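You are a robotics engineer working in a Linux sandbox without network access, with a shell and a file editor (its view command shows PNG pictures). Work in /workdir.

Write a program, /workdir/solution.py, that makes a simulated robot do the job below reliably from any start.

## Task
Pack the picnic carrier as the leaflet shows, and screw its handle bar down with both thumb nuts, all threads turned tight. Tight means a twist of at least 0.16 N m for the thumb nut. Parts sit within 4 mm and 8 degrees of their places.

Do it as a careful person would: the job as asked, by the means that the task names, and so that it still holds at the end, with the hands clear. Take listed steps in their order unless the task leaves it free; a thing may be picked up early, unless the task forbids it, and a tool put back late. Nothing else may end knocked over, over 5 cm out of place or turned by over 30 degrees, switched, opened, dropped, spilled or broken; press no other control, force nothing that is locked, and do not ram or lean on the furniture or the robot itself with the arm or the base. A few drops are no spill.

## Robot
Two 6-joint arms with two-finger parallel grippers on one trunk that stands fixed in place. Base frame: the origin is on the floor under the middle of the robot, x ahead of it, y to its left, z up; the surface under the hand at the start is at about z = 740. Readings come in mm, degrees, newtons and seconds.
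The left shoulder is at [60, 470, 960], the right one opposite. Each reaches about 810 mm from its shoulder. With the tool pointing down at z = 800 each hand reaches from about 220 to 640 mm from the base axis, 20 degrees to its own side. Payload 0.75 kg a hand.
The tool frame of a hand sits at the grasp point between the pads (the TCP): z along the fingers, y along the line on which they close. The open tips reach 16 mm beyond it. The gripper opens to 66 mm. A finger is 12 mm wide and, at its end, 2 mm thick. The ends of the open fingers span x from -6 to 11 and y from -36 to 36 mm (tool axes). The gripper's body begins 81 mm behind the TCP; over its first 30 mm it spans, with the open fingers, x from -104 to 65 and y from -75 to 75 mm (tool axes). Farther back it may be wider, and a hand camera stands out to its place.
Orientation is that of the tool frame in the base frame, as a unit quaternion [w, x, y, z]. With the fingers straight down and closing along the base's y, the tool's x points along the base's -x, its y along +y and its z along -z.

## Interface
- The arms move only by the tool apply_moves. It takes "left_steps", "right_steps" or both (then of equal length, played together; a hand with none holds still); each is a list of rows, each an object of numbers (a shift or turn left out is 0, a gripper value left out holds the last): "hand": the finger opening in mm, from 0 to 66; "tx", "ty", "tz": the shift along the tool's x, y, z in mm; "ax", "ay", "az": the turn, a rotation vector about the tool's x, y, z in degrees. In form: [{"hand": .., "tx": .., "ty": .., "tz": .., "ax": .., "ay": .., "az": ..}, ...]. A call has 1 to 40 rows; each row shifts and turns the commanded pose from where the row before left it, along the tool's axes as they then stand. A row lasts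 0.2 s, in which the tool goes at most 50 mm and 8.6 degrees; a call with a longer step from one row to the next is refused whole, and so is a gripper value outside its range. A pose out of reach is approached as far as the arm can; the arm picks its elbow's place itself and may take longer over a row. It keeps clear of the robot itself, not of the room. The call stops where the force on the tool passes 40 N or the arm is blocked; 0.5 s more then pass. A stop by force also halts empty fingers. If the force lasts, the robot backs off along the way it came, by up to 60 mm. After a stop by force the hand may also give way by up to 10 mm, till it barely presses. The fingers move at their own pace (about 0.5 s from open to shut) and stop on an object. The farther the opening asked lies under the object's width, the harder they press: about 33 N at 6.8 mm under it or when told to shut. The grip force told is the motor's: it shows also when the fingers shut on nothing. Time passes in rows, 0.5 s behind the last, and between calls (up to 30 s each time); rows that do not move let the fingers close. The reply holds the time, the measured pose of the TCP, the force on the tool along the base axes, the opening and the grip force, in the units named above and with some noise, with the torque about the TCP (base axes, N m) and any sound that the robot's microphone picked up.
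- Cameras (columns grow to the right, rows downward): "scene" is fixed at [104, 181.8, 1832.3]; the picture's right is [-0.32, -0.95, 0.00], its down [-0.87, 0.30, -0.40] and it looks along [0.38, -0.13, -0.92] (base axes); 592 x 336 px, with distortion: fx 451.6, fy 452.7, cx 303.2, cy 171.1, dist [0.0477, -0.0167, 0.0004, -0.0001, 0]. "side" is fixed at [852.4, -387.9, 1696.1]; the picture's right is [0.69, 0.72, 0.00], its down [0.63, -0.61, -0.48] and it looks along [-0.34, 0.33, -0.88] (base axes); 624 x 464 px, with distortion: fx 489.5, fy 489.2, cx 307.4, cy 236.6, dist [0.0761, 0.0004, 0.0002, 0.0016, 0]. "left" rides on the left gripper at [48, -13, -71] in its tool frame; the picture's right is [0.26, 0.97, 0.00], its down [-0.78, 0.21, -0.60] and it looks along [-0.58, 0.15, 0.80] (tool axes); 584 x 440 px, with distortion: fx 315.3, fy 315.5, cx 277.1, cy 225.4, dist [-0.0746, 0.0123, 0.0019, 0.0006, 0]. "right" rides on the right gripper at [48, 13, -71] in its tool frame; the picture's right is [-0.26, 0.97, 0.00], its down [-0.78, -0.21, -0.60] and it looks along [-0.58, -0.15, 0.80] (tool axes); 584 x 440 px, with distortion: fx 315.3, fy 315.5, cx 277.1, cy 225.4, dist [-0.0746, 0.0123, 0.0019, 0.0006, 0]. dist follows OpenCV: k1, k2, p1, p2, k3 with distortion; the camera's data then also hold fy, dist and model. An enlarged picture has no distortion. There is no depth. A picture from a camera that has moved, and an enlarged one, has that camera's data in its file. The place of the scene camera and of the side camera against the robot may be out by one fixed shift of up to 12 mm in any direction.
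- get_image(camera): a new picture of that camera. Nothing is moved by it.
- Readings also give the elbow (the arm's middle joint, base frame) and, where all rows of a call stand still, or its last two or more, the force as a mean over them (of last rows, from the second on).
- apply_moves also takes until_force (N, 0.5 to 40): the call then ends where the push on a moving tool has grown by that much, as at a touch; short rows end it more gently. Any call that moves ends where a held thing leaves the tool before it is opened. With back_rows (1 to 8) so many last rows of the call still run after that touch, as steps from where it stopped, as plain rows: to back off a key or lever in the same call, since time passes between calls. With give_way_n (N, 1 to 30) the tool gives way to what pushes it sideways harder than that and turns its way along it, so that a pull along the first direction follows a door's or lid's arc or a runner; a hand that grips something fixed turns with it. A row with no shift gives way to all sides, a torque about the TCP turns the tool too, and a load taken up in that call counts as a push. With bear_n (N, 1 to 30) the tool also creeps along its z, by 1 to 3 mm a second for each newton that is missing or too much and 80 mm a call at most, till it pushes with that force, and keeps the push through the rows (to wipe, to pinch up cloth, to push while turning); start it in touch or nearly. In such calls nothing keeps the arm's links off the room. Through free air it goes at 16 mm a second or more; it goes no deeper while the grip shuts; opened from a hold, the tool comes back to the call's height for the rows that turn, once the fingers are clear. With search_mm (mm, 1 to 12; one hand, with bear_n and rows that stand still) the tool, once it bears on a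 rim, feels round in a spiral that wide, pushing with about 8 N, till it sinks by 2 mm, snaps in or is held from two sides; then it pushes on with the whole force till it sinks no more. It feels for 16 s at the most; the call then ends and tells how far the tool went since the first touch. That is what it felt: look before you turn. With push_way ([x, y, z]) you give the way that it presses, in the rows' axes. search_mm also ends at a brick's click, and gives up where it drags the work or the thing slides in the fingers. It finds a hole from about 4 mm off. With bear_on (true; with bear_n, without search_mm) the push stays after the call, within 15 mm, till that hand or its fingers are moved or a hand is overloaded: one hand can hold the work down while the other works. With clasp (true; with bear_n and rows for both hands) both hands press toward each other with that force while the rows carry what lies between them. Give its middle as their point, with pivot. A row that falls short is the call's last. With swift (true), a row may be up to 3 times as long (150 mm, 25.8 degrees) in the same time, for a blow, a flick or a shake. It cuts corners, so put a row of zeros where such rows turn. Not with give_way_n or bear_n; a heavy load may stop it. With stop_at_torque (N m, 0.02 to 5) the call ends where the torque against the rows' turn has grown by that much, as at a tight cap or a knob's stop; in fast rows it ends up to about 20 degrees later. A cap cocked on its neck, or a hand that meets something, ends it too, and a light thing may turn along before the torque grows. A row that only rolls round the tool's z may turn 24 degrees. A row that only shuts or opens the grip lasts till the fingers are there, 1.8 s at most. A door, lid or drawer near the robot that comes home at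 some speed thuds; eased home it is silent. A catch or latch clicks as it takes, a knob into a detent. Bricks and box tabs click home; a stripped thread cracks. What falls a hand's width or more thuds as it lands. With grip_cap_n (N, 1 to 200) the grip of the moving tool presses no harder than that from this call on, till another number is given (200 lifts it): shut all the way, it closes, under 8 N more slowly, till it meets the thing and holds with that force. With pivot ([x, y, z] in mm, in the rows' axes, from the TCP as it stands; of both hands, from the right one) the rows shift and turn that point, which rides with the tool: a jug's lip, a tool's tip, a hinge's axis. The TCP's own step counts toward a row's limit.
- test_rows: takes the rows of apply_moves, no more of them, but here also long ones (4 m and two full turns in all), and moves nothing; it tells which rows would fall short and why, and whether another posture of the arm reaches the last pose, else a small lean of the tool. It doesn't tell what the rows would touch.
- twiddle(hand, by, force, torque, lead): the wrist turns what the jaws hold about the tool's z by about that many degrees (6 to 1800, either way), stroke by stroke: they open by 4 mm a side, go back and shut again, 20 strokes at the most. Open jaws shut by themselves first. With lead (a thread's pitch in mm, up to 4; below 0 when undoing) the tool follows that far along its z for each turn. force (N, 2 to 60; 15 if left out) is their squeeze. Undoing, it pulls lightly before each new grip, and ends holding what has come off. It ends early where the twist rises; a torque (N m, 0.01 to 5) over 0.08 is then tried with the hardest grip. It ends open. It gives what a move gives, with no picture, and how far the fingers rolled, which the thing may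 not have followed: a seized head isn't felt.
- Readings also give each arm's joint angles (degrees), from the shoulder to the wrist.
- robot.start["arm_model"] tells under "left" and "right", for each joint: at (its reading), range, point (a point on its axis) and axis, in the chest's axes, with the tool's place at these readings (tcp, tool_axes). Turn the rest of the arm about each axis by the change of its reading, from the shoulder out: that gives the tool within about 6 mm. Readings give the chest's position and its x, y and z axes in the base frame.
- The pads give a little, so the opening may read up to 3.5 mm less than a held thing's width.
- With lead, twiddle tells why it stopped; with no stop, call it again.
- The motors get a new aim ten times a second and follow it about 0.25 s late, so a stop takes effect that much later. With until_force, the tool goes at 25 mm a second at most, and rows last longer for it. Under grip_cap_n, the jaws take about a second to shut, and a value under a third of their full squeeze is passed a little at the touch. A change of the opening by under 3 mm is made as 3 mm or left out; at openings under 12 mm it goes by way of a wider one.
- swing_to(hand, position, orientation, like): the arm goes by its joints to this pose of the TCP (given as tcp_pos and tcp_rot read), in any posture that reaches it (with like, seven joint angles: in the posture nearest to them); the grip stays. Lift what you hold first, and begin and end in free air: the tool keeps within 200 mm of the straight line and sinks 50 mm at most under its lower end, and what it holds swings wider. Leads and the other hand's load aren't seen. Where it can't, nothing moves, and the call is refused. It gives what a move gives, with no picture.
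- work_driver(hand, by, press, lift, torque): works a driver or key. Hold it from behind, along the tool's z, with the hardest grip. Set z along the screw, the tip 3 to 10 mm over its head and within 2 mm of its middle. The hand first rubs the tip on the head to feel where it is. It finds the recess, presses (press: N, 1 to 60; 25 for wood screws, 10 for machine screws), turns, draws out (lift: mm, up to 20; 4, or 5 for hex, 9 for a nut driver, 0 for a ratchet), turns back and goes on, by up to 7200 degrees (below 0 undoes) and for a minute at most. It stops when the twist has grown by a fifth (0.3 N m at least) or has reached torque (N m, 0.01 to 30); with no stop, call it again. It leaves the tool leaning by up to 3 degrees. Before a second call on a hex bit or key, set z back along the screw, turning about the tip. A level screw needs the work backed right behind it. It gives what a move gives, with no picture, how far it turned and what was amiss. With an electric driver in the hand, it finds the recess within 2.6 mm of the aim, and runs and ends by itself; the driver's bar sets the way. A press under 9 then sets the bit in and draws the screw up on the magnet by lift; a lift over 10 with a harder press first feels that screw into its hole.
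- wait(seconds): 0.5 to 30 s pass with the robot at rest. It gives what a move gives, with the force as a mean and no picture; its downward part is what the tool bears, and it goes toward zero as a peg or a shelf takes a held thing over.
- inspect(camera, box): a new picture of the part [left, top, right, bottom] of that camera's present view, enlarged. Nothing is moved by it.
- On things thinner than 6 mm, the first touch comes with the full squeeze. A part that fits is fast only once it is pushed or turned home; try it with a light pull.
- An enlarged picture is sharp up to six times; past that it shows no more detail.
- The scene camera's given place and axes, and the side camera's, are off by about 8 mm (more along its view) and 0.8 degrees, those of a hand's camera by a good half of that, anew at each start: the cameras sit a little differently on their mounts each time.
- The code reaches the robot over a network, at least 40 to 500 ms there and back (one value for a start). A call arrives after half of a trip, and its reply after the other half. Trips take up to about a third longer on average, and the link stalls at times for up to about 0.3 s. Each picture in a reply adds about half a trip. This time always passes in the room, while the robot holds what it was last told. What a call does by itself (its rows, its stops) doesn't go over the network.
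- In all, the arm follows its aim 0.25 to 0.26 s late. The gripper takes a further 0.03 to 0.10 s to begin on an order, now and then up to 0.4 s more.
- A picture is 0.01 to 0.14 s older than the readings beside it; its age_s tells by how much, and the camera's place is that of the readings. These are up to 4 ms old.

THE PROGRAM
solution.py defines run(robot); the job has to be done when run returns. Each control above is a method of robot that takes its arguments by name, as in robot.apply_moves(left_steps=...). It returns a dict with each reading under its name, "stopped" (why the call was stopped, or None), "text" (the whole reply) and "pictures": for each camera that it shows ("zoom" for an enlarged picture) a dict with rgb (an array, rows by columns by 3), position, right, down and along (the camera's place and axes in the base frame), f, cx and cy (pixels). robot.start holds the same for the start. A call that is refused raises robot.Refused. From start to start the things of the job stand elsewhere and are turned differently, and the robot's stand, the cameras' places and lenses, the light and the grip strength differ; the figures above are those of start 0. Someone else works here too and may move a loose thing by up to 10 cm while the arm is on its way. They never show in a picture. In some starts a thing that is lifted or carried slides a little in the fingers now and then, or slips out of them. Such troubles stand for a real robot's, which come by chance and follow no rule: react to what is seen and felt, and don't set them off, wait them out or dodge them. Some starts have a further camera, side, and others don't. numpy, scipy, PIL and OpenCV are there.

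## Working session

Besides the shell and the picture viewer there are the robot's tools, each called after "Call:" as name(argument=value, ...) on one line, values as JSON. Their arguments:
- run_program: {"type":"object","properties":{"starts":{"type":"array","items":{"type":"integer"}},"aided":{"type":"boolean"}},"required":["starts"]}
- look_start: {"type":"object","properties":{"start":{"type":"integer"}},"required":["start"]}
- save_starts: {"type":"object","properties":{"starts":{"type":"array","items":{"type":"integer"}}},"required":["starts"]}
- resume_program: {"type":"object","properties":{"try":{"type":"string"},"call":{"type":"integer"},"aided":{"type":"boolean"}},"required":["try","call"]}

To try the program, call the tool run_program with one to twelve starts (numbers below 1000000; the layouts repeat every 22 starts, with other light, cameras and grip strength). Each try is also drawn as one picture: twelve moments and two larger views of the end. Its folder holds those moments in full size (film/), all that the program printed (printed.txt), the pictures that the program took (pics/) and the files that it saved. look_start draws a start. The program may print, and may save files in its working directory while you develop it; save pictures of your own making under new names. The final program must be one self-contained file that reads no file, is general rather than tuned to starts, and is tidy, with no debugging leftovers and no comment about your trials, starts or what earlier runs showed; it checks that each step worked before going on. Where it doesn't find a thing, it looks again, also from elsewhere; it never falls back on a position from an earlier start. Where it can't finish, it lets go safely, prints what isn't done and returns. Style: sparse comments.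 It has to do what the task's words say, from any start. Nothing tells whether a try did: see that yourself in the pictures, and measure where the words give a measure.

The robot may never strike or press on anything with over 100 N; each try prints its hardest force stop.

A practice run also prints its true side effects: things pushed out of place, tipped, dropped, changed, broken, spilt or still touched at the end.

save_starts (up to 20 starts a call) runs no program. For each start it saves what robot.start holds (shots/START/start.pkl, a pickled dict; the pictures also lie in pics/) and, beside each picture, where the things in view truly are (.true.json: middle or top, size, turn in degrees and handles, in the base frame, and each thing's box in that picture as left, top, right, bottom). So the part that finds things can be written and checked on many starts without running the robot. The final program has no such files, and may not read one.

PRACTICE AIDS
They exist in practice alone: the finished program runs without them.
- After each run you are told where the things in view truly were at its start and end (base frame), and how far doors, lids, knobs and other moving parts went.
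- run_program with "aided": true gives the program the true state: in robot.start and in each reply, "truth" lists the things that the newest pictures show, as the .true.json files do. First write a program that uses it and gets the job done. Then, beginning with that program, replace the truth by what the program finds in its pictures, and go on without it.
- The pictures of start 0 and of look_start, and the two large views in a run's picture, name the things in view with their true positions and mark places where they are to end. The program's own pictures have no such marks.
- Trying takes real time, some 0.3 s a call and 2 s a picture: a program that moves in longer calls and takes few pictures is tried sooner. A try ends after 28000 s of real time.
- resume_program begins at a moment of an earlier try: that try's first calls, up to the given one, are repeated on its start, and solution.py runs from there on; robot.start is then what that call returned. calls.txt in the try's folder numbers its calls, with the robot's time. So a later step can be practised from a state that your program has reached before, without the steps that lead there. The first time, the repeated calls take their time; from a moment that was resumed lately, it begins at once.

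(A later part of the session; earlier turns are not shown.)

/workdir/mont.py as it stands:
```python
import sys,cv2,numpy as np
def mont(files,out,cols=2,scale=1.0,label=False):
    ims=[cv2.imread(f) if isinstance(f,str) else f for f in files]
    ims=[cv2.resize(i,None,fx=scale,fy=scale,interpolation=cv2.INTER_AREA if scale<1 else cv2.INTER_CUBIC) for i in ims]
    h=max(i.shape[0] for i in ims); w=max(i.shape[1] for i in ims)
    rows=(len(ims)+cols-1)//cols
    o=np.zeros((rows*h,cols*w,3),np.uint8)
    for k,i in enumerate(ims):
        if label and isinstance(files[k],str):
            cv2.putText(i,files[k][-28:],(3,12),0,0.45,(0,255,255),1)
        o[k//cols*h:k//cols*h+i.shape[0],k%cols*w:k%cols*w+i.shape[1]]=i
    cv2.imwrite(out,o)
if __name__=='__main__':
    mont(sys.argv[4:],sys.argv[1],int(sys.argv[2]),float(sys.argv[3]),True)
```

Call:
run_program(starts=[1,2,3,4])

```text
start 1: the program ran to its end; ended at 1256 s after 780 calls; force stops 9, the hardest at 51 N; side effects: picnic shaker is still touched; picnic lid is still touched; picture: runs/028_start1/film.png
truly, at the start (base frame, mm): carrier frame middle [431.0, 146.0, 836.0], turned 66.0 degrees; green tier middle [594.0, 617.0, 763.0], turned 42.0 degrees; white tier middle [335.0, 600.0, 763.0], turned -166.0 degrees; pink tier middle [600.0, 419.0, 763.0], turned -171.0 degrees; cross divider middle [330.0, -94.0, 755.0], turned 73.0 degrees; tier lid middle [431.0, 409.0, 754.0], turned -129.0 degrees; sake flask middle [624.0, 309.0, 798.0], turned 82.0 degrees; sake cup middle [595.0, 46.0, 754.0], turned -57.0 degrees; sake flask middle [503.0, -111.0, 798.0], turned 5.0 degrees; sake cup middle [607.0, 130.0, 754.0], turned -119.0 degrees; spice shaker middle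 [393.0, -350.0, 780.0], turned 159.0 degrees; handle bar middle [550.0, -233.0, 765.0], turned -4.0 degrees; thumb nut middle [517.0, -373.0, 748.0], turned -61.0 degrees; thumb nut middle [364.0, -216.0, 748.0], turned -22.0 degrees
truly, at the end (base frame, mm): carrier frame middle [328.0, -1.0, 836.0], turned 89.0 degrees; green tier middle [369.0, -60.0, 811.0], turned -1.0 degrees; white tier middle [403.0, -61.0, 835.0], turned -91.0 degrees; pink tier middle [438.0, -62.0, 859.0], turned 179.0 degrees; cross divider middle [370.0, -61.0, 811.0], turned -180.0 degrees; tier lid middle [465.0, -63.0, 878.0], turned -2.0 degrees; sake flask middle [624.0, 309.0, 798.0], turned 82.0 degrees; sake cup middle [595.0, 46.0, 754.0], turned -57.0 degrees; sake flask middle [508.0, -112.0, 799.0], turned 5.0 degrees; sake cup middle [607.0, 130.0, 754.0], turned -119.0 degrees; spice shaker middle [524.0, 61.0, 828.0], turned -144.0 degrees; handle bar middle [550.0, -233.0, 765.0], turned -4.0 degrees; thumb nut middle [517.0, -373.0, 748.0], turned -61.0 degrees; thumb nut middle [364.0, -216.0, 748.0], turned -22.0 degrees; leaflet middle [812.0, 94.0, 873.0], turned -86.0 degrees
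                               
                                                                                                   
                                                                                                   
                                                                                                   
                                                                                                   
                                                                                                   
                                                                                                   
                                                                                                   
                                                                                                   
                                                                                                   
                                                                                                   
                                                                                                   
                                                                                                   
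                                                                                                   
                                                                                                   
                                                                                                   
                                                                                                   
                                                                                                   
                                                                                                   
                                                                                                   
                                                                                                   
                                                                                                   
                                                                                                   
                                                                                                   
                                                                                                   
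END ['shaker', 'flask', 'flask', 'cup', 'cup', 'bar', 'nut', 'nut']

start 2: the program ran to its end; ended at 956 s after 522 calls; force stops 0; side effects: none; picture: runs/028_start2/film.png
truly, at the start (base frame, mm): carrier frame middle [558.0, -47.0, 836.0], turned -75.0 degrees; green tier middle [567.0, 411.0, 763.0], turned -151.0 degrees; white tier middle [347.0, 415.0, 763.0], turned -121.0 degrees; pink tier middle [578.0, 245.0, 763.0], turned -117.0 degrees; cross divider middle [339.0, -55.0, 755.0], turned 126.0 degrees; tier lid middle [340.0, 123.0, 754.0], turned 149.0 degrees; sake flask middle [362.0, -381.0, 798.0], turned -117.0 degrees; sake cup middle [553.0, -357.0, 754.0], turned -96.0 degrees; sake flask middle [556.0, -270.0, 798.0], turned 98.0 degrees; sake cup middle [739.0, -293.0, 754.0], turned -169.0 degrees; spice shaker middle [291.0, -349.0, 780.0], turned 46.0 degrees; handle bar middle [440.0, -533.0, 765.0], turned -152.0 degrees; thumb nut middle [359.0, -216.0, 748.0], turned 91.0 degrees; thumb nut middle [410.0, -166.0, 748.0], turned -168.0 degrees
truly, at the end (base frame, mm): carrier frame middle [407.0, -107.0, 836.0], turned -31.0 degrees; green tier middle [368.0, -83.0, 778.0], turned 59.0 degrees; white tier middle [347.0, 415.0, 763.0], turned -121.0 degrees; pink tier middle [578.0, 245.0, 763.0], turned -117.0 degrees; cross divider middle [369.0, -83.0, 778.0], turned 59.0 degrees; tier lid middle [340.0, 123.0, 754.0], turned 149.0 degrees; sake flask middle [362.0, -381.0, 798.0], turned -117.0 degrees; sake cup middle [553.0, -357.0, 754.0], turned -96.0 degrees; sake flask middle [556.0, -270.0, 798.0], turned 98.0 degrees; sake cup middle [739.0, -293.0, 754.0], turned -169.0 degrees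; spice shaker middle [291.0, -349.0, 780.0], turned 46.0 degrees; handle bar middle [454.0, -481.0, 765.0], turned -161.0 degrees; thumb nut middle [359.0, -216.0, 748.0], turned 91.0 degrees; leaflet middle [777.0, -36.0, 873.0], turned -91.0 degrees
                                                                                                 
                                                                                                   
                                                                                                   
                                                                                                   
                                                                                                   
                                                                                                   
                                                                                                   
                                                                                                   
                                                                                                   
                                                                                                   
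                                                                                                   
                                                                                                   
                                                                                                   
                                                                                                   
                                                                                                   
                                                                                                   
                                                                                                   
                                                                                                   
                                                                                                   
                                                                                                   
                                                                                                   
                                                                                                   
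                                                                                                   
                                                                                                   
END ['white tier', 'pink tier', 'lid', 'shaker', 'flask', 'flask', 'cup', 'cup', 'bar', 'nut', 'nut']

start 3: the program ran to its end; ended at 1127 s after 610 calls; force stops 0; side effects: none; picture: runs/028_start3/film.png
truly, at the start (base frame, mm): carrier frame middle [499.0, 38.0, 836.0], turned 146.0 degrees; green tier middle [624.0, 478.0, 763.0], turned -38.0 degrees; white tier middle [428.0, 435.0, 763.0], turned -133.0 degrees; pink tier middle [557.0, 278.0, 763.0], turned -95.0 degrees; cross divider middle [549.0, -266.0, 755.0], turned 99.0 degrees; tier lid middle [372.0, 271.0, 754.0], turned -172.0 degrees; sake flask middle [322.0, -172.0, 798.0], turned 1.0 degrees; sake cup middle [372.0, -297.0, 754.0], turned 139.0 degrees; sake flask middle [388.0, -205.0, 798.0], turned 78.0 degrees; sake cup middle [455.0, -372.0, 754.0], turned -2.0 degrees; spice shaker middle [604.0, -400.0, 780.0], turned 96.0 degrees; handle bar middle [700.0, -341.0, 765.0], turned 70.0 degrees; thumb nut middle [637.0, -131.0, 748.0], turned -117.0 degrees; thumb nut middle [518.0, -130.0, 748.0], turned 90.0 degrees
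truly, at the end (base frame, mm): carrier frame middle [342.0, 35.0, 836.0], turned -93.0 degrees; green tier middle [344.0, 81.0, 778.0], turned -3.0 degrees; white tier middle [343.0, 80.0, 820.0], turned 177.0 degrees; pink tier middle [343.0, 80.0, 862.0], turned 178.0 degrees; cross divider middle [344.0, 81.0, 778.0], turned 178.0 degrees; tier lid middle [343.0, 79.0, 895.0], turned 88.0 degrees; sake flask middle [373.0, -14.0, 812.0], turned -16.0 degrees; sake cup middle [308.0, -12.0, 864.0], turned 80.0 degrees; sake flask middle [307.0, -11.0, 812.0], turned 0.0 degrees; sake cup middle [374.0, -16.0, 864.0], turned -20.0 degrees; spice shaker middle [338.0, -56.0, 794.0], turned 4.0 degrees; handle bar middle [342.0, 34.0, 938.0], turned 88.0 degrees; thumb nut middle [347.0, 154.0, 931.0], turned 6.0 degrees; thumb nut middle [337.0, -84.0, 931.0], turned 55.0 degrees
                                                                                            
                                                                                                   
                                                                                                   
                                                                                                   
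                                                                                                   
                                                                                                   
                                                                                                   
                                                                                                   
                                                                                                   
                                                                                                   
                                                                                                   
                                                                                                   
                                                                                                   
                                                                                                   
                                                                                                   
                                                                                                   
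                                                                                                   
                                                                                                   
                                                                                                   
                                                                                                   
                                                                                                   
                                                                                                   
                                                                                                   
                                                                                                   
                                                                                                   
END []

start 4: the program ran to its end; ended at 210 s after 111 calls; force stops 0; side effects: none; picture: runs/028_start4/film.png
truly, at the start (base frame, mm): carrier frame middle [394.0, -10.0, 836.0], turned 178.0 degrees; green tier middle [578.0, 336.0, 763.0], turned 119.0 degrees; white tier middle [361.0, 351.0, 763.0], turned 35.0 degrees; pink tier middle [531.0, 172.0, 763.0], turned 93.0 degrees; cross divider middle [314.0, -342.0, 755.0], turned 9.0 degrees; tier lid middle [331.0, 170.0, 754.0], turned 143.0 degrees; sake flask middle [561.0, -200.0, 798.0], turned -141.0 degrees; sake cup middle [588.0, -22.0, 754.0], turned 172.0 degrees; sake flask middle [325.0, -183.0, 798.0], turned 71.0 degrees; sake cup middle [440.0, -249.0, 754.0], turned -87.0 degrees; spice shaker middle [407.0, -350.0, 780.0], turned 17.0 degrees; handle bar middle [496.0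, -519.0, 765.0], turned -52.0 degrees; thumb nut middle [419.0, -157.0, 748.0], turned -6.0 degrees; thumb nut middle [242.0, -136.0, 748.0], turned -60.0 degrees; leaflet middle [745.0, -60.0, 873.0], turned -92.0 degrees
truly, at the end (base frame, mm): carrier frame middle [343.0, -3.0, 836.0], turned -120.0 degrees; green tier middle [578.0, 336.0, 763.0], turned 119.0 degrees; white tier middle [361.0, 351.0, 763.0], turned 35.0 degrees; pink tier middle [531.0, 172.0, 763.0], turned 93.0 degrees; cross divider middle [314.0, -342.0, 755.0], turned 9.0 degrees; tier lid middle [526.0, 507.0, 754.0], turned -150.0 degrees; sake flask middle [561.0, -200.0, 798.0], turned -141.0 degrees; sake cup middle [588.0, -22.0, 754.0], turned 172.0 degrees; sake flask middle [522.0, -331.0, 798.0], turned 40.0 degrees; sake cup middle [440.0, -249.0, 754.0], turned -87.0 degrees; spice shaker middle [407.0, -350.0, 780.0], turned 17.0 degrees; handle bar middle [496.0, -519.0, 765.0], turned -52.0 degrees; thumb nut middle [419.0, -157.0, 748.0], turned -6.0 degrees; thumb nut middle [242.0, -136.0, 748.0], turned -60.0 degrees
                                                                        
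                                                                                                   
                                                                                                   
                                                                                                   
                                                                                                   
                                                                                                   
                                                                                                   
                                                                                                   
                                                                                                   
                                                                                                   
                                                                                                   
                                                                                                   
                                                                                                   
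                                                                                                   
                                                                                                   
                                                                                                   
                                                                                                   
                                                                                                   
                                                                                                   
                                                                                                   
                                                                                                   
                                                                                                   
                                                                                                   
                                                                                                   
END ['green tier', 'divider', 'white tier', 'pink tier', 'lid', 'shaker', 'flask', 'flask', 'cup', 'cup', 'bar', 'nut', 'nut']
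```

```bash
cd /workdir; grep -v '^  *$' runs/028_start4/printed.txt | grep -v ' calib ' | cut -c1-200; echo; grep -v '^  *$' runs/028_start2/printed.txt | grep -v ' calib \|  carrier\|  held\|searched' | cut -c1-200 | head -150
```

```text
14 search leaflet 0.56 [748.45 -59.74 737.46]
14 search frame 0.80 [395.03  -3.41 747.45]
14 searched
24 calibrated left 5 [ 0.02  0.07 -0.04 -4.04  2.58 -0.54] [ 2.71 -2.29 -5.25] res [0.13 0.38 0.4  0.21 0.13 0.11]
35 calibrated right 5 [-0.43  0.05  0.07  1.78  1.04 -1.  ] [-1.52 -0.17 -3.13] res [0.48 0.52 0.54 0.16 0.12 0.07]
46 register scene 0.84 [ 5.6   5.33  8.26  0.32 -0.42 -0.45]
46 search bar 0.63 [ 493.25 -519.06  739.71]
46 search green tier 0.68 [572.5  338.23 741.44]
46 search white tier 0.74 [354.55 352.37 742.79]
46 search pink tier 0.77 [526.22 173.32 742.05]
46 search lid 0.70 [324.71 170.86 741.02]
46 search divider 0.67 [ 310.33 -342.91  739.97]
46 search flask 0.48 [ 320.4  -182.83  740.44]
46 search flask 0.46 [ 557.11 -198.79  739.85]
46 search cup 0.42 [583.93 -20.55 740.06]
46 search cup 0.41 [ 436.28 -248.61  739.99]
46 search nut 0.62 [ 415.02 -156.86  740.12]
46 search nut 0.61 [ 236.93 -136.27  740.  ]
46 search shaker 0.46 [ 403.39 -350.54  739.73]
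46 searched
===== 46 surveyed real 56
46 station [389.5   -8.75] 178.49 -> [335.   0.] -90.00
46 clear flask 5.01 [ 320.34 -182.89] -> [ 517. -330.]
48 spot flask 0.44 0.59 [-1.04  0.71 -0.02 -0.    0.   -0.  ]
52 took flask right tilt 0.00 gap 24.50 [ 0.24 -0.5   0.35  0.02  0.03  0.07] q [  49.   28.   98.   -2.   53. -101.]
54   held 0.46 170 [ 0.32 -0.14  0.13  0.53  0.23 -0.  ] gap 24.20
56   down [ 0.64 -0.61 -0.27 -0.2  -0.05  0.04]
61 spot flask 0.38 0.44 [-0.74  0.21 -0.01 -0.01 -0.01 29.96]
61 clear lid 5.03 [324.55 171.03] -> [517. 510.]
64 spot lid 0.62 0.76 [-0.15 -0.64  0.03 -0.   -0.01  0.05]
70 took lid left tilt 0.00 gap 22.20 [-0.11  0.53 -0.46 -0.12  0.14 -0.09] q [-51.  41.  97.   4.  40.  78.]
72   held 0.71 221 [-1.67  0.14 -0.76  0.06 -0.02  0.01] gap 22.20
74   down [ 0.85  0.08  0.24  0.21 -0.21 -0.13]
79 spot lid 0.49 0.65 [ 0.27  0.94  0.27 -0.   -0.01  0.3 ]
79 carry right 0 24 0.13
82 spot frame 0.49 0.66 [-0.43  0.25  0.84  0.05 -0.04 -0.12]
89 took frame right tilt 0.00 gap 4.80 [ 0.18  0.43  3.4   0.04 -0.05  0.13] q [ 56.  69.  40.  -2.  70. -32.]
92   carried [-6.69  4.36 -0.   -0.    0.    1.62] [-1.36 -0.34  1.    0.02 -0.19  0.22] 12.50
97 spot frame 0.47 0.61 [  2.99  -1.54   1.18   0.03  -0.   -29.83]
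97 clear nut 10.84 [ 236.93 -136.27] -> [ 547. -420.]
99 spot nut 0.43 0.45 [-0.3   0.98  0.01 -0.    0.   -0.01]
103 AGAIN the fingers met something at the nut
107 clear nut 11.99 [ 236.63 -135.29] -> [ 547. -420.]
109 spot nut 0.34 0.43 [-0.31  0.42 -0.02 -0.   -0.    0.  ]
110 AGAIN the right arm did not get where it was sent
Traceback (most recent call last):
  File "solution.py", line 1891, in run
    JOB.append(job); job.run(); print('FINISHED', f'real {time.time() - T0:.0f}')
                     ~~~~~~~^^
  File "solution.py", line 1816, in run
    self.place_frame()
    ~~~~~~~~~~~~~~~~^^
  File "solution.py", line 1532, in place_frame
    if self.persist(self.work_towards, station):
       ~~~~~~~~~~~~^^^^^^^^^^^^^^^^^^^^^^^^^^^^
  File "solution.py", line 1507, in persist
    self.recover()
    ~~~~~~~~~~~~^^
  File "solution.py", line 1498, in recover
    arm.sync()
    ~~~~~~~~^^
  File "solution.py", line 718, in sync
    self.call(self.robot.swing_to, hand=self.side, position=self.aim[:3, 3].tolist(), orientation=[w, x, y, z],
    ~~~~~~~~~^^^^^^^^^^^^^^^^^^^^^^^^^^^^^^^^^^^^^^^^^^^^^^^^^^^^^^^^^^^^^^^^^^^^^^^^^^^^^^^^^^^^^^^^^^^^^^^^^^
  File "solution.py", line 678, in call
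    reply = control(**arguments)
  File "solution.py", line 1839, in f
    r = getattr(s.r, name)(**k); LOG.append((name, k, r)); return r
Refused: it found no way there; nothing moved
END ['green tier', 'divider', 'white tier', 'pink tier', 'lid', 'shaker', 'flask', 'flask', 'cup', 'cup', 'bar', 'nut', 'nut']

14 search leaflet 0.43 [782.9  -67.78 743.57]
14 search frame 0.44 [553.31 -69.07 757.71]
24 calibrated left 5 [ 0.01 -0.07  0.33  1.07 -0.78  2.85] [-5.55  6.85 -1.12] res [0.12 0.71 0.71 0.2  0.14 0.14]
35 calibrated right 5 [-0.46 -0.19 -0.16  3.03 -2.31  2.39] [ 4.97  4.86 -5.52] res [0.5  0.27 0.23 0.04 0.08 0.04]
46 register scene 0.77 [-13.16 -28.27  21.22  -0.74   0.1   -1.08]
46 search bar 0.42 [ 451.18 -528.93  739.65]
46 search green tier 0.45 [568.98 418.01 739.85]
46 search white tier 0.27 [790.15 125.89 740.12]
46 search pink tier 0.53 [581.65 252.26 738.98]
46 search lid 0.50 [346.84 126.35 738.05]
46 search divider 0.65 [345.61 -50.32 739.54]
46 search flask 0.47 [ 565.16 -263.96  740.12]
46 search flask 0.43 [ 371.46 -377.08  740.81]
46 search cup 0.37 [ 563.51 -351.48  738.93]
46 search cup None None
46 search nut 0.54 [ 367.49 -211.98  739.81]
46 search nut 0.49 [ 417.56 -160.88  740.49]
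46 search shaker 0.46 [ 299.74 -346.31  740.03]
56 register side 0.75 [16.88 -7.94 11.55 -0.19 -0.56 -0.19]
56 search cup None None
58 search cup 0.43 [ 745.74 -284.97  742.28]
===== 58 surveyed real 75
58 station [564.89 -40.18] -74.64 -> [ 415. -100.] -30.00
58 clear divider 5.50 [345.49 -50.24] -> [ 307. -480.]
60 spot divider 0.63 0.78 [-0.47 -0.24 -0.05  0.   -0.    0.01]
65 took divider right tilt 0.00 gap 2.80 [ 0.13 -0.4   0.6   0.04  0.1   0.16] q [55. 61. 57. -3. 65. 16.]
69   down [ 0.51 -0.54  0.31 -0.16  0.26 -0.47]
74 spot divider 0.68 0.78 [-0.07  0.23  0.05  0.    0.    0.07]
74 clear nut 8.02 [ 417.71 -161.01] -> [ 457. -330.]
76 spot nut 0.38 0.49 [-1.16 -0.03 -0.01 -0.    0.   -0.  ]
81 took nut right tilt 0.00 gap 25.60 [-0.13  0.09 -1.56 -0.07  0.16  0.08] q [42. 52. 78. -3. 53. 69.]
85   down [ 0.3  -0.11  1.26 -0.07 -0.22 -0.13]
90 spot nut 0.44 0.50 [  0.33  -0.01  -0.01   0.    -0.   -14.87]
90 carry right 17 24 4.54
92 spot frame 0.40 0.63 [-0.04 -1.05  0.26 -0.04 -0.03  0.02]
100 took frame right tilt 30.00 gap 4.80 [ 2.52 -1.06  2.07  0.21  0.33 -0.12] q [ 45.  72.  40. -24.  46.  39.]
104   carried [-1.52  6.81 -0.    0.   -0.    0.9 ] [-3.32 -1.28  0.56 -0.84  0.87  0.23] 4.80
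109 spot frame 0.47 0.68 [ 1.32 -0.12  0.42  0.07 -0.   -0.08]
116 calibrated left 3 [ 0.41 -0.14  0.53  1.05 -0.85  2.84] [-5.43  6.83 -1.16] res [0.13 0.67 0.55 0.21 0.11 0.13]
123 calibrated right 3 [-0.34 -0.34 -0.02  3.02 -2.36  2.48] [ 4.92  4.86 -5.55] res [0.39 0.34 0.51 0.08 0.07 0.06]
===== 123 green tier real 147
123 fetch green tier 2.66 0 [371.04 -77.06]
126 spot green tier 0.44 0.66 [-1.14  1.   -0.19 -0.04  0.03  0.03]
131 took green tier left tilt 10.00 gap 4.40 [ 0.75  0.5   0.52 -0.13  0.04  0.18] q [ -3.  47.  82.   7.  43. -41.]
141   aligned [-0.75  0.2   5.87 -0.03  0.05 -0.09]
142   wiggled -1 [ 1.65 -0.46  5.75 -0.36 -0.34 -0.1 ]
143   bottom [ 1.28  0.22  6.39 -0.25 -0.46 -0.06]
148   aligned [-0.01  0.37  7.51 -0.07  0.01  0.02]
149   wiggled -1 [ 3.41 -1.05  6.   -0.24 -0.53  0.36]
150   bottom [ 3.47  0.25  6.85 -0.2  -0.76  0.22]
157   aligned [ 1.06 -0.82  7.46 -0.12  0.06 -0.11]
158   wiggled -1 [ 3.58 -2.44  6.42 -0.54 -0.54  0.21]
159   bottom [ 4.7  -0.8   6.99 -0.22 -0.73  0.13]
164   aligned [-1.35  0.31  8.13  0.06 -0.01  0.26]
165   wiggled -1 [ 0.78 -1.36  6.69 -0.72 -0.3   0.17]
166   bottom [ 1.55 -0.83  7.11 -0.2  -0.6   0.12]
171   aligned [ 0.98  1.01  8.19  0.07 -0.17  0.04]
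172   wiggled -1 [ 3.04 -0.5   6.87 -0.76 -0.55  0.3 ]
173   bottom [ 3.11  0.84  7.43 -0.57 -0.71  0.37]
182   aligned [ 0.77 -1.13  7.02  0.09 -0.1  -0.17]
183   wiggled -1 [ 1.51 -1.59  6.58 -0.39 -0.33  0.35]
184   bottom [ 2.54 -0.81  6.89 -0.17 -0.53 -0.02]
190   aligned [ 2.45 -1.98  6.83 -0.12 -0.08 -0.06]
191   wiggled -1 [ 4.99 -2.91  6.81 -0.68 -0.64  0.49]
192   bottom [ 5.97 -0.1   7.04 -0.21 -0.74  0.4 ]
200   aligned [-2.66  1.18  7.84  0.05  0.05 -0.01]
201   wiggled -1 [ 0.98 -0.41  7.   -0.83 -0.43  0.37]
202   bottom [ 1.31 -0.01  7.03 -0.26 -0.66  0.46]
203 AGAIN the green tier does not go in
209   down [ 2.06 -2.09  2.95 -0.42 -0.67 -0.06]
214 spot green tier 0.56 0.68 [ 1.81 -1.46  0.13 -0.02  0.01 -0.08]
214 fetch green tier 3.66 0 [374.44 -78.05]
216 spot green tier 0.56 0.72 [-1.03  0.55  0.2  -0.06 -0.01 -0.2 ]
223 took green tier left tilt 10.00 gap 4.40 [-0.29 -0.47 -1.74  0.1  -0.07 -0.03] q [ -47.   71.   36.    9.   77. -111.]
231   aligned [ 0.35 -0.37  8.09 -0.1  -0.02 -0.05]
232   wiggled -1 [-1.5  -0.08  4.13  0.14  0.04  0.07]
233   bottom [-1.27 -1.42  5.16 -0.61  0.13 -0.14]
239   aligned [0.07 0.41 7.5  0.2  0.12 0.1 ]
240   wiggled -1 [ 1.62 -2.02  4.95 -0.3  -0.46  0.07]
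241   bottom [ 2.98 -1.18  5.38 -0.29 -0.35  0.06]
250   aligned [-0.97 -1.75  7.17 -0.04  0.11  0.04]
251   wiggled -1 [ 2.87 -2.9   4.8  -0.45 -0.61  0.02]
252   bottom [ 4.16 -1.35  5.32 -0.49 -0.73 -0.28]
258   aligned [ 1.12  0.89  7.11 -0.21 -0.06 -0.07]
259   wiggled -1 [ 2.21 -0.57  5.36 -0.48 -0.23 -0.11]
260   bottom [ 2.73  0.31  5.7  -0.4  -0.4  -0.03]
269   aligned [ 1.3  -0.02  8.64  0.12  0.23  0.04]
270   wiggled -1 [ 2.87 -2.34  4.71 -0.51 -0.56 -0.37]
271   bottom [ 4.83 -0.8   5.08 -0.23 -0.88 -0.08]
278   aligned [-0.98  1.15  7.21  0.13  0.01  0.3 ]
279   wiggled -1 [ 0.11 -0.85  5.14 -0.42 -0.45 -0.2 ]
280   bottom [ 1.07 -0.91  5.32 -0.19 -0.5  -0.26]
287   aligned [-1.87 -2.41  7.09  0.2   0.19  0.02]
288   wiggled -1 [-0.05 -4.56  5.69 -0.65 -0.44 -0.18]
289   bottom [ 3.07 -4.72  6.95 -1.53 -0.75  0.02]
298   aligned [1.23 2.28 8.42 0.06 0.08 0.16]
299   wiggled -1 [ 1.63 -0.64  5.41 -0.55 -0.6  -0.24]
300   bottom [ 2.24  0.02  5.86 -0.15 -0.82 -0.21]
301 AGAIN the green tier does not go in
307   down [ 0.36 -1.36  1.61 -0.06 -0.28 -0.19]
312 spot green tier 0.52 0.69 [-1.61  1.17  0.14 -0.02 -0.02 -0.29]
312 fetch green tier 3.28 0 [374.88 -78.4 ]
314 spot green tier 0.54 0.72 [-0.02 -0.61  0.21 -0.01 -0.   -0.01]
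322 took green tier left tilt 10.00 gap 4.40 [ 0.63  0.99  1.66 -0.08  0.07  0.09] q [ -47.   69.   38.    9.   76. -111.]
332   aligned [ 3.06 -0.93 10.13 -0.2  -0.44 -0.06]
333   wiggled -1 [ 3.25 -1.94  5.63 -0.63 -0.56  0.36]
334   bottom [ 3.78 -0.51  5.98 -0.42 -0.71  0.44]
343   aligned [0.22 0.45 7.64 0.18 0.12 0.18]
344   wiggled -1 [ 1.81 -1.55  4.22 -0.48 -0.66 -0.  ]
345   bottom [ 2.91 -0.67  5.37 -0.42 -0.94  0.1 ]
352   aligned [-0.68 -1.45  7.67  0.3   0.11 -0.37]
353   wiggled -1 [ 0.8  -3.24  5.3  -0.4  -0.19  0.02]
354   bottom [ 2.77 -2.89  6.24 -1.02 -0.44 -0.17]
363   aligned [ 1.02  0.69  6.64  0.01 -0.01  0.1 ]
364   wiggled -1 [-0.12 -1.06  5.14 -0.46 -0.13 -0.31]
365   bottom [ 0.84 -1.    5.75 -0.4  -0.48 -0.18]
374   aligned [ 1.19 -0.08  6.87  0.19  0.02 -0.02]
375   wiggled -1 [ 2.17 -2.66  5.29 -0.3  -0.09 -0.16]
376   bottom [ 3.91 -1.58  5.57 -0.27 -0.31 -0.25]
385   aligned [-0.29  1.1   8.11 -0.08 -0.08  0.01]
386   wiggled -1 [-0.19 -0.54  4.99 -0.44 -0.58 -0.04]
387   bottom [ 0.5  -1.03  5.61 -0.48 -0.77 -0.2 ]
393   aligned [-1.6  -2.79  7.18  0.15  0.05 -0.05]
394   wiggled -1 [ 0.92 -3.59  5.86 -0.6  -0.47  0.33]
395   bottom [ 3.27 -3.27  6.6  -0.93 -0.85  0.38]
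404   aligned [ 2.24  2.52  8.85  0.05 -0.18 -0.06]
405   wiggled -1 [ 1.86 -1.07  5.84 -0.74 -0.46 -0.01]
406   bottom [ 2.66 -0.09  6.04 -0.44 -0.71 -0.07]
407 AGAIN the green tier does not go in
413   down [ 1.09 -1.29  1.92 -0.54 -0.48  0.08]
418 spot green tier 0.51 0.67 [-1.78  0.64  0.23 -0.02 -0.02 -0.18]
418 fetch green tier 3.42 0 [375.37 -78.83]
420 spot green tier 0.52 0.70 [ 0.14 -0.32  0.22 -0.04 -0.   -0.07]
425 took green tier left tilt 10.00 gap 4.40 [ 0.63  0.27  0.43  0.12  0.07 -0.05] q [ -47.   70.   38.    9.   76. -112.]
435   aligned [ 0.11  0.22  9.04  0.1  -0.    0.26]
436   wiggled -1 [ 3.21 -2.15  3.21 -0.78 -0.26  0.04]
437   bottom [ 3.79 -0.23  4.03 -0.96 -0.27  0.11]
446   aligned [-0.69  1.19  6.04  0.3  -0.13 -0.1 ]
447   wiggled -1 [ 2.08 -1.24  3.97 -0.35 -0.32  0.07]
448   bottom [ 2.64 -0.46  4.37 -0.3  -0.15 -0.05]
457   aligned [-0.85 -0.88  5.96  0.01  0.13  0.24]
458   wiggled -1 [ 1.18 -1.41  2.95 -0.31 -0.27  0.08]
460   bottom [ 2.17 -0.83  2.62 -0.91 -0.32 -0.47]
467   aligned [ 0.68  0.87  6.99  0.06 -0.14 -0.29]
468   wiggled -1 [ 0.26 -1.23  3.76 -0.65 -0.09 -0.25]
469   bottom [ 5.69  3.47  5.28 -1.41 -0.29 -0.27]
478   aligned [0.57 0.54 5.8  0.26 0.06 0.02]
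479   wiggled -1 [ 2.62 -1.94  3.2  -0.25 -0.17 -0.13]
480   bottom [ 3.51 -1.05  3.9  -0.57 -0.24 -0.01]
489   aligned [-1.11  0.56  8.18  0.03  0.14  0.23]
```

```bash
cd /workdir; grep -v '^  *$' runs/028_start2/printed.txt | grep -v ' calib \|  carrier\|  held\|searched' | cut -c1-200 | tail -32; sed -n '/^123 fetch/,/^150 bottom/p' runs/028_start2/printed.txt | head -24;  cd runs/028_start2; python3 ../../mont.py /tmp/m.png 3 1 o0143_*carrier.jpg o0143_*held.jpg o0150_*carrier.jpg o0126*  o0233*carrier.jpg o0233*held.jpg; ls | tail -20
```

```text
===== 497 divider real 422
497 fetch divider 0.01 0 [373.92 -78.91]
500 spot divider 0.63 0.78 [ -8.83  12.     0.02   0.    -0.   100.95]
500 AGAIN the divider stands elsewhere
501 fetch divider 0.01 0 [373.92 -78.91]
503 spot divider 0.70 0.81 [-0.34 -0.14  0.03  0.    0.   -0.03]
508 took divider right tilt 0.00 gap 2.80 [-0.39 -0.17  0.22  0.15  0.16 -0.02] q [ -1.  24. 129.  -3.  29.  15.]
514   aligned [-0.26  0.01 40.6  -0.08 -0.12  0.09]
515   wiggled 32 [ 1.51  1.51 33.94  0.35 -0.25 -0.22]
517   bottom [ 0.39 -0.29  1.41  0.1   0.12 -0.25]
522 RESULT divider 0.67 0.84 [ 1.33 -0.07  0.95  0.06  0.08  0.35]
===== 522 white tier real 439
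522 fetch white tier inf None None
Traceback (most recent call last):
  File "solution.py", line 1891, in run
    JOB.append(job); job.run(); print('FINISHED', f'real {time.time() - T0:.0f}')
                     ~~~~~~~^^
  File "solution.py", line 1821, in run
    seats.remove(self.persist(self.pack, name, seats))
                 ~~~~~~~~~~~~^^^^^^^^^^^^^^^^^^^^^^^^
  File "solution.py", line 1508, in persist
    return action(*arguments)
  File "solution.py", line 1648, in pack
    arm, seat, grip = self.fetch(name, seats)
                      ~~~~~~~~~~^^^^^^^^^^^^^
  File "solution.py", line 1622, in fetch
    self.make_room(part)
    ~~~~~~~~~~~~~~^^^^^^
  File "solution.py", line 1641, in make_room
    raise Trouble(f'no grip takes the {wanted.name} to its place')
<run_path>.Trouble: no grip takes the white tier to its place
END ['white tier', 'pink tier', 'lid', 'shaker', 'flask', 'flask', 'cup', 'cup', 'bar', 'nut', 'nut']
123 fetch green tier 2.66 0 [371.04 -77.06]
126 spot green tier 0.44 0.66 [-1.14  1.   -0.19 -0.04  0.03  0.03]
131 took green tier left tilt 10.00 gap 4.40 [ 0.75  0.5   0.52 -0.13  0.04  0.18] q [ -3.  47.  82.   7.  43. -41.]
133   held 0.75 171 [ 4.64 -0.28  7.18 -0.42  1.3  -0.06] gap 4.40
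133   carrier 0.84 81 [ 1.33 -0.25  0.57 -0.02 -0.05 -0.1 ]
135   held 0.76 169 [ 4.63 -0.29  7.11 -0.45  1.39 -0.08] gap 4.40
135   carrier 0.91 70 [ 0.75 -0.23 -0.21  0.01  0.01  0.01]
141   aligned [-0.75  0.2   5.87 -0.03  0.05 -0.09]
142   wiggled -1 [ 1.65 -0.46  5.75 -0.36 -0.34 -0.1 ]
143   held 0.75 173 [ 4.6  -0.29  7.03 -0.44  1.39 -0.21] gap 4.40
143   carrier 0.89 72 [ 0.43 -0.42 -0.08  0.    0.01 -0.01]
143   bottom [ 1.28  0.22  6.39 -0.25 -0.46 -0.06]
146   held 0.75 174 [ 4.56 -0.3   6.94 -0.45  1.35 -0.25] gap 4.40
146   carrier 0.89 70 [ 0.43 -0.14 -0.07  0.    0.01 -0.02]
148   aligned [-0.01  0.37  7.51 -0.07  0.01  0.02]
149   wiggled -1 [ 3.41 -1.05  6.   -0.24 -0.53  0.36]
150   held 0.77 176 [ 4.41 -0.34  6.8  -0.31  1.15 -0.29] gap 4.40
150   carrier 0.88 71 [ 0.29  0.   -0.08  0.    0.01  0.02]
150   bottom [ 3.47  0.25  6.85 -0.2  -0.76  0.22]
153   held 0.76 174 [ 4.37 -0.35  6.72 -0.32  1.12 -0.25] gap 4.40
153   carrier 0.92 72 [ 0.02 -0.33 -0.06  0.    0.   -0.  ]
157   aligned [ 1.06 -0.82  7.46 -0.12  0.06 -0.11]
158   wiggled -1 [ 3.58 -2.44  6.42 -0.54 -0.54  0.21]
159   held 0.77 175 [ 4.35 -0.34  6.66 -0.32  1.16 -0.25] gap 4.40
o0483_0carrier.jpg
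o0483_9held.jpg
o0492_1held.jpg
o0492_2carrier.jpg
o0497_3carrier.jpg
o0497_4result.jpg
o0500_5spot.jpg
o0503_6spot.jpg
o0510_7held.jpg
o0510_8carrier.jpg
o0512_0carrier.jpg
o0512_9held.jpg
o0517_1held.jpg
o0517_2carrier.jpg
o0522_3carrier.jpg
o0522_4result.jpg
pics
printed.txt
shots.pkl
solution.py
```

View /tmp/m.png

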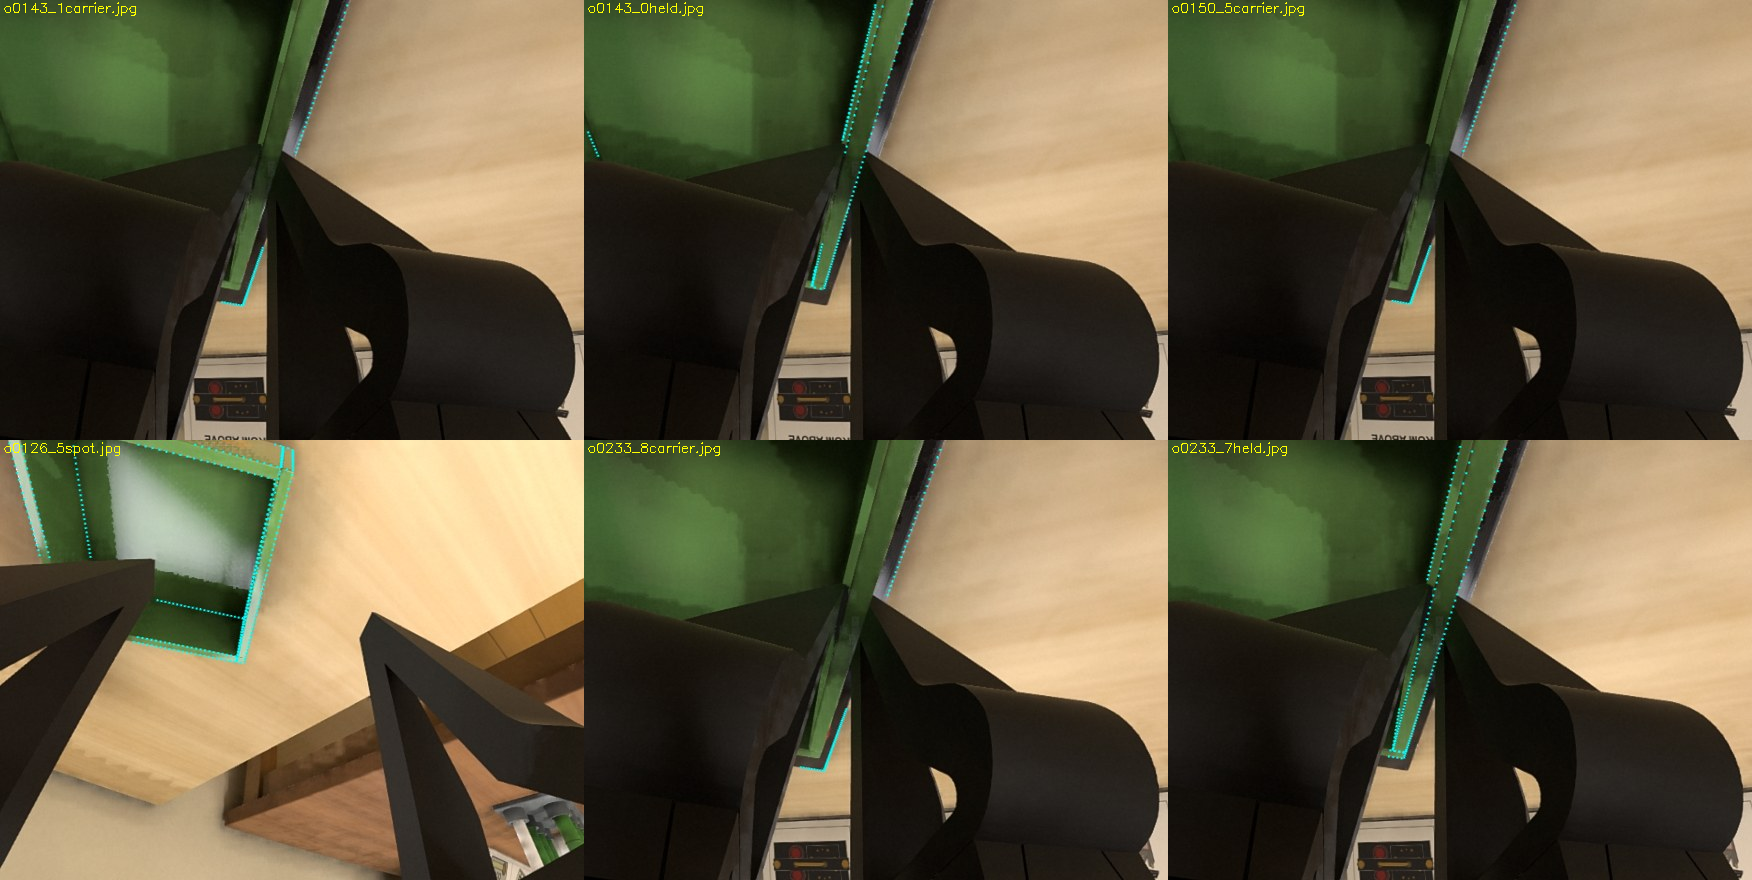

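```bash
cd /workdir; grep -v '^  *$' runs/028_start1/printed.txt | grep -v ' calib \|searched\| search .* 0\.[4-9]' | cut -c1-170 | awk '/===== .* shaker/{p=1} p||/RESULT|AGAIN|STOP|took|=====/' | head -120
```

```text
===== 46 surveyed real 62
52 took divider right tilt 0.00 gap 2.90 [ 0.21 -0.43  0.02 -0.25  0.   -0.01] q [52. 51. 77. -1. 52. 68.]
72 took frame left tilt 0.00 gap 4.60 [-0.37  1.42  2.97 -0.11 -0.06 -0.26] q [-41.  54.  70.   3.  56. -14.]
===== 93 green tier real 114
103 took green tier left tilt 0.00 gap 4.20 [-0.01  0.9  -0.27  0.16  0.09 -0.06] q [ 20.  60.  56.   2.  64. -19.]
121 RESULT green tier 0.41 0.65 [-0.95 -0.57  0.46 -0.17  0.91 -0.2 ]
===== 121 divider real 138
131 took divider right tilt 0.00 gap 2.90 [-0.78  0.02  0.94  0.01 -0.03 -0.15] q [  6.  28. 121.  -0.  31. -24.]
149 RESULT divider 0.37 0.67 [-1.93 -0.15  1.93  0.24 -0.41  0.6 ]
===== 149 white tier real 165
152 AGAIN the white tier stands elsewhere
155 AGAIN the white tier stands elsewhere
165 took white tier left tilt 0.00 gap 4.20 [-0.16  1.88 -1.26 -0.39  0.04 -0.45] q [ 10.  28. 119.   2.  33.  89.]
191 RESULT white tier 0.37 0.65 [-1.58 -1.47  1.07 -0.12  0.99  0.24]
===== 191 pink tier real 207
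200 took pink tier left tilt 0.00 gap 4.20 [ 0.25  0.55 -0.1   0.16 -0.01 -0.05] q [-1. 60. 56.  3. 64. -7.]
218 RESULT pink tier 0.45 0.65 [-0.84 -1.27  1.14 -0.18  0.92 -0.13]
===== 218 lid real 232
224 took lid left tilt 10.00 gap 22.10 [-0.23  0.5   1.17 -0.16 -0.32 -0.09] q [ -5.  38. 103. -13.  40. 108.]
300 AGAIN the lid does not go in
318 took lid left tilt 10.00 gap 22.10 [-0.4  -0.04  0.37 -0.27 -0.23 -0.45] q [-33.  39. 102.  -6.  31.  37.]
401 AGAIN the lid does not go in
419 took lid left tilt 10.00 gap 22.10 [ 0.57 -0.22  0.91 -0.26  0.08 -0.08] q [-36.  36. 108.  -6.  28.  34.]
491 AGAIN the lid does not go in
509 took lid left tilt 10.00 gap 22.10 [ 0.36 -0.84  0.5   0.15 -0.08  0.01] q [-29.  53.  73.  -9.  50.  70.]
585 AGAIN the lid does not go in
604 took lid left tilt 10.00 gap 22.10 [-0.25 -0.46  0.56 -0.01  0.1   0.01] q [-31.  42.  96.  -6.  34.  39.]
683 AGAIN the lid does not go in
704 took lid left tilt 10.00 gap 22.10 [ 0.34 -1.19  0.37  0.08  0.2  -0.06] q [-31.  42.  95.  -6.  35.  39.]
721 RESULT lid 0.59 0.71 [-2.65 -0.2   1.93  0.06  0.05 -0.13]
===== 721 shaker real 618
721 fetch shaker 10.36 0 [329.86  87.61]
724 spot shaker 0.24 0.48 [-1.95  0.91  0.02  0.   -0.    0.  ]
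732 took shaker right tilt 14.00 gap 8.20 [ 2.88  0.46  2.02 -0.04  0.62 -0.22] q [ 18.  21. 117.   6.  28. -18.]
734   held 0.24 142 [ 2.94 -0.23  1.94  0.59  0.59 -0.19] gap 8.20
734   carrier 0.50 321 [-0.76 -0.11 -0.53 -0.02  0.08 -0.13]
736   held 0.59 154 [ 3.54 -0.05  0.53  1.8  17.39 -0.95] gap 8.20
736   carrier 0.58 264 [-0.11 -0.1   0.43  0.02 -0.06 -0.07]
742   aligned [ 0.28  1.57 19.21  0.33 -0.24  0.24]
743   wiggled 10.30 [ 0.53  4.52 17.13  0.95 -0.09 -0.32]
744   held 0.60 145 [ 4.15  0.02  0.05  1.84 33.7  -1.41] gap 8.20
744   carrier 0.62 248 [-0.82 -0.65  0.63  0.09 -0.09  0.07]
744   bottom [-17.24   3.15  18.71   4.01  15.07   0.39]
747   held 0.64 144 [ 4.14  0.01 -0.36  2.04 34.5  -1.52] gap 8.20
747   carrier 0.85 85 [-0.17 -0.01  0.22 -0.04 -0.02 -0.05]
752 STOP right stopped in row 1 (right hand): the force on the tool passed its limit at 51 N (the readings are from after the stop); the commanded pose is now the measure
752   aligned [ 6.67 12.19 51.18  3.   -1.23 -0.67]
753   wiggled 10.30 [ 6.92 17.58 52.51  4.24 -1.01 -0.62]
754   held 0.71 121 [ 4.5  -0.09 -1.29  1.93 50.79 -1.77] gap 8.20
754   carrier 0.87 79 [-0.01  0.23 -0.16 -0.02  0.01 -0.01]
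754   bottom [-4.71 -1.4  53.64  3.21 11.6   0.08]
755 STOP right stopped in row 9 (right hand): the force on the tool passed its limit at 40 N (the readings are from after the stop); the commanded pose is now the measure
755 AGAIN the right arm was stopped
759   held 0.56 123 [ 4.43 -0.14 -1.61  2.19 51.48 -1.98] gap 8.20
760 STOP right stopped in row 8 (right hand): the force on the tool passed its limit at 40 N (the readings are from after the stop); the commanded pose is now the measure
760 AGAIN the right arm was stopped
763 STOP right stopped in row 3 (right hand): the force on the tool passed its limit at 40 N (the readings are from after the stop); the commanded pose is now the measure
763 AGAIN the right arm was stopped
766 STOP right stopped in row 4 (right hand): the force on the tool passed its limit at 40 N (the readings are from after the stop); the commanded pose is now the measure
766 AGAIN the right arm was stopped
769 STOP right stopped in row 4 (right hand): the force on the tool passed its limit at 40 N (the readings are from after the stop); the commanded pose is now the measure
769 AGAIN the right arm was stopped
773   held 0.52 123 [ 4.54 -0.12 -1.73  2.14 51.78 -1.93] gap 8.20
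774 STOP right stopped in row 7 (right hand): the force on the tool passed its limit at 40 N (the readings are from after the stop); the commanded pose is now the measure
774 AGAIN the right arm was stopped
777 STOP right stopped in row 4 (right hand): the force on the tool passed its limit at 40 N (the readings are from after the stop); the commanded pose is now the measure
777 AGAIN the right arm was stopped
780 STOP right stopped in row 4 (right hand): the force on the tool passed its limit at 40 N (the readings are from after the stop); the commanded pose is now the measure
780 AGAIN the right arm was stopped
Traceback (most recent call last):
  File "solution.py", line 1891, in run
    JOB.append(job); job.run(); print('FINISHED', f'real {time.time() - T0:.0f}')
                     ~~~~~~~^^
  File "solution.py", line 1821, in run
    seats.remove(self.persist(self.pack, name, seats))
                 ~~~~~~~~~~~~^^^^^^^^^^^^^^^^^^^^^^^^
  File "solution.py", line 1512, in persist
    raise Trouble(reason)
<run_path>.Trouble: the right arm was stopped
END ['shaker', 'flask', 'flask', 'cup', 'cup', 'bar', 'nut', 'nut']
```

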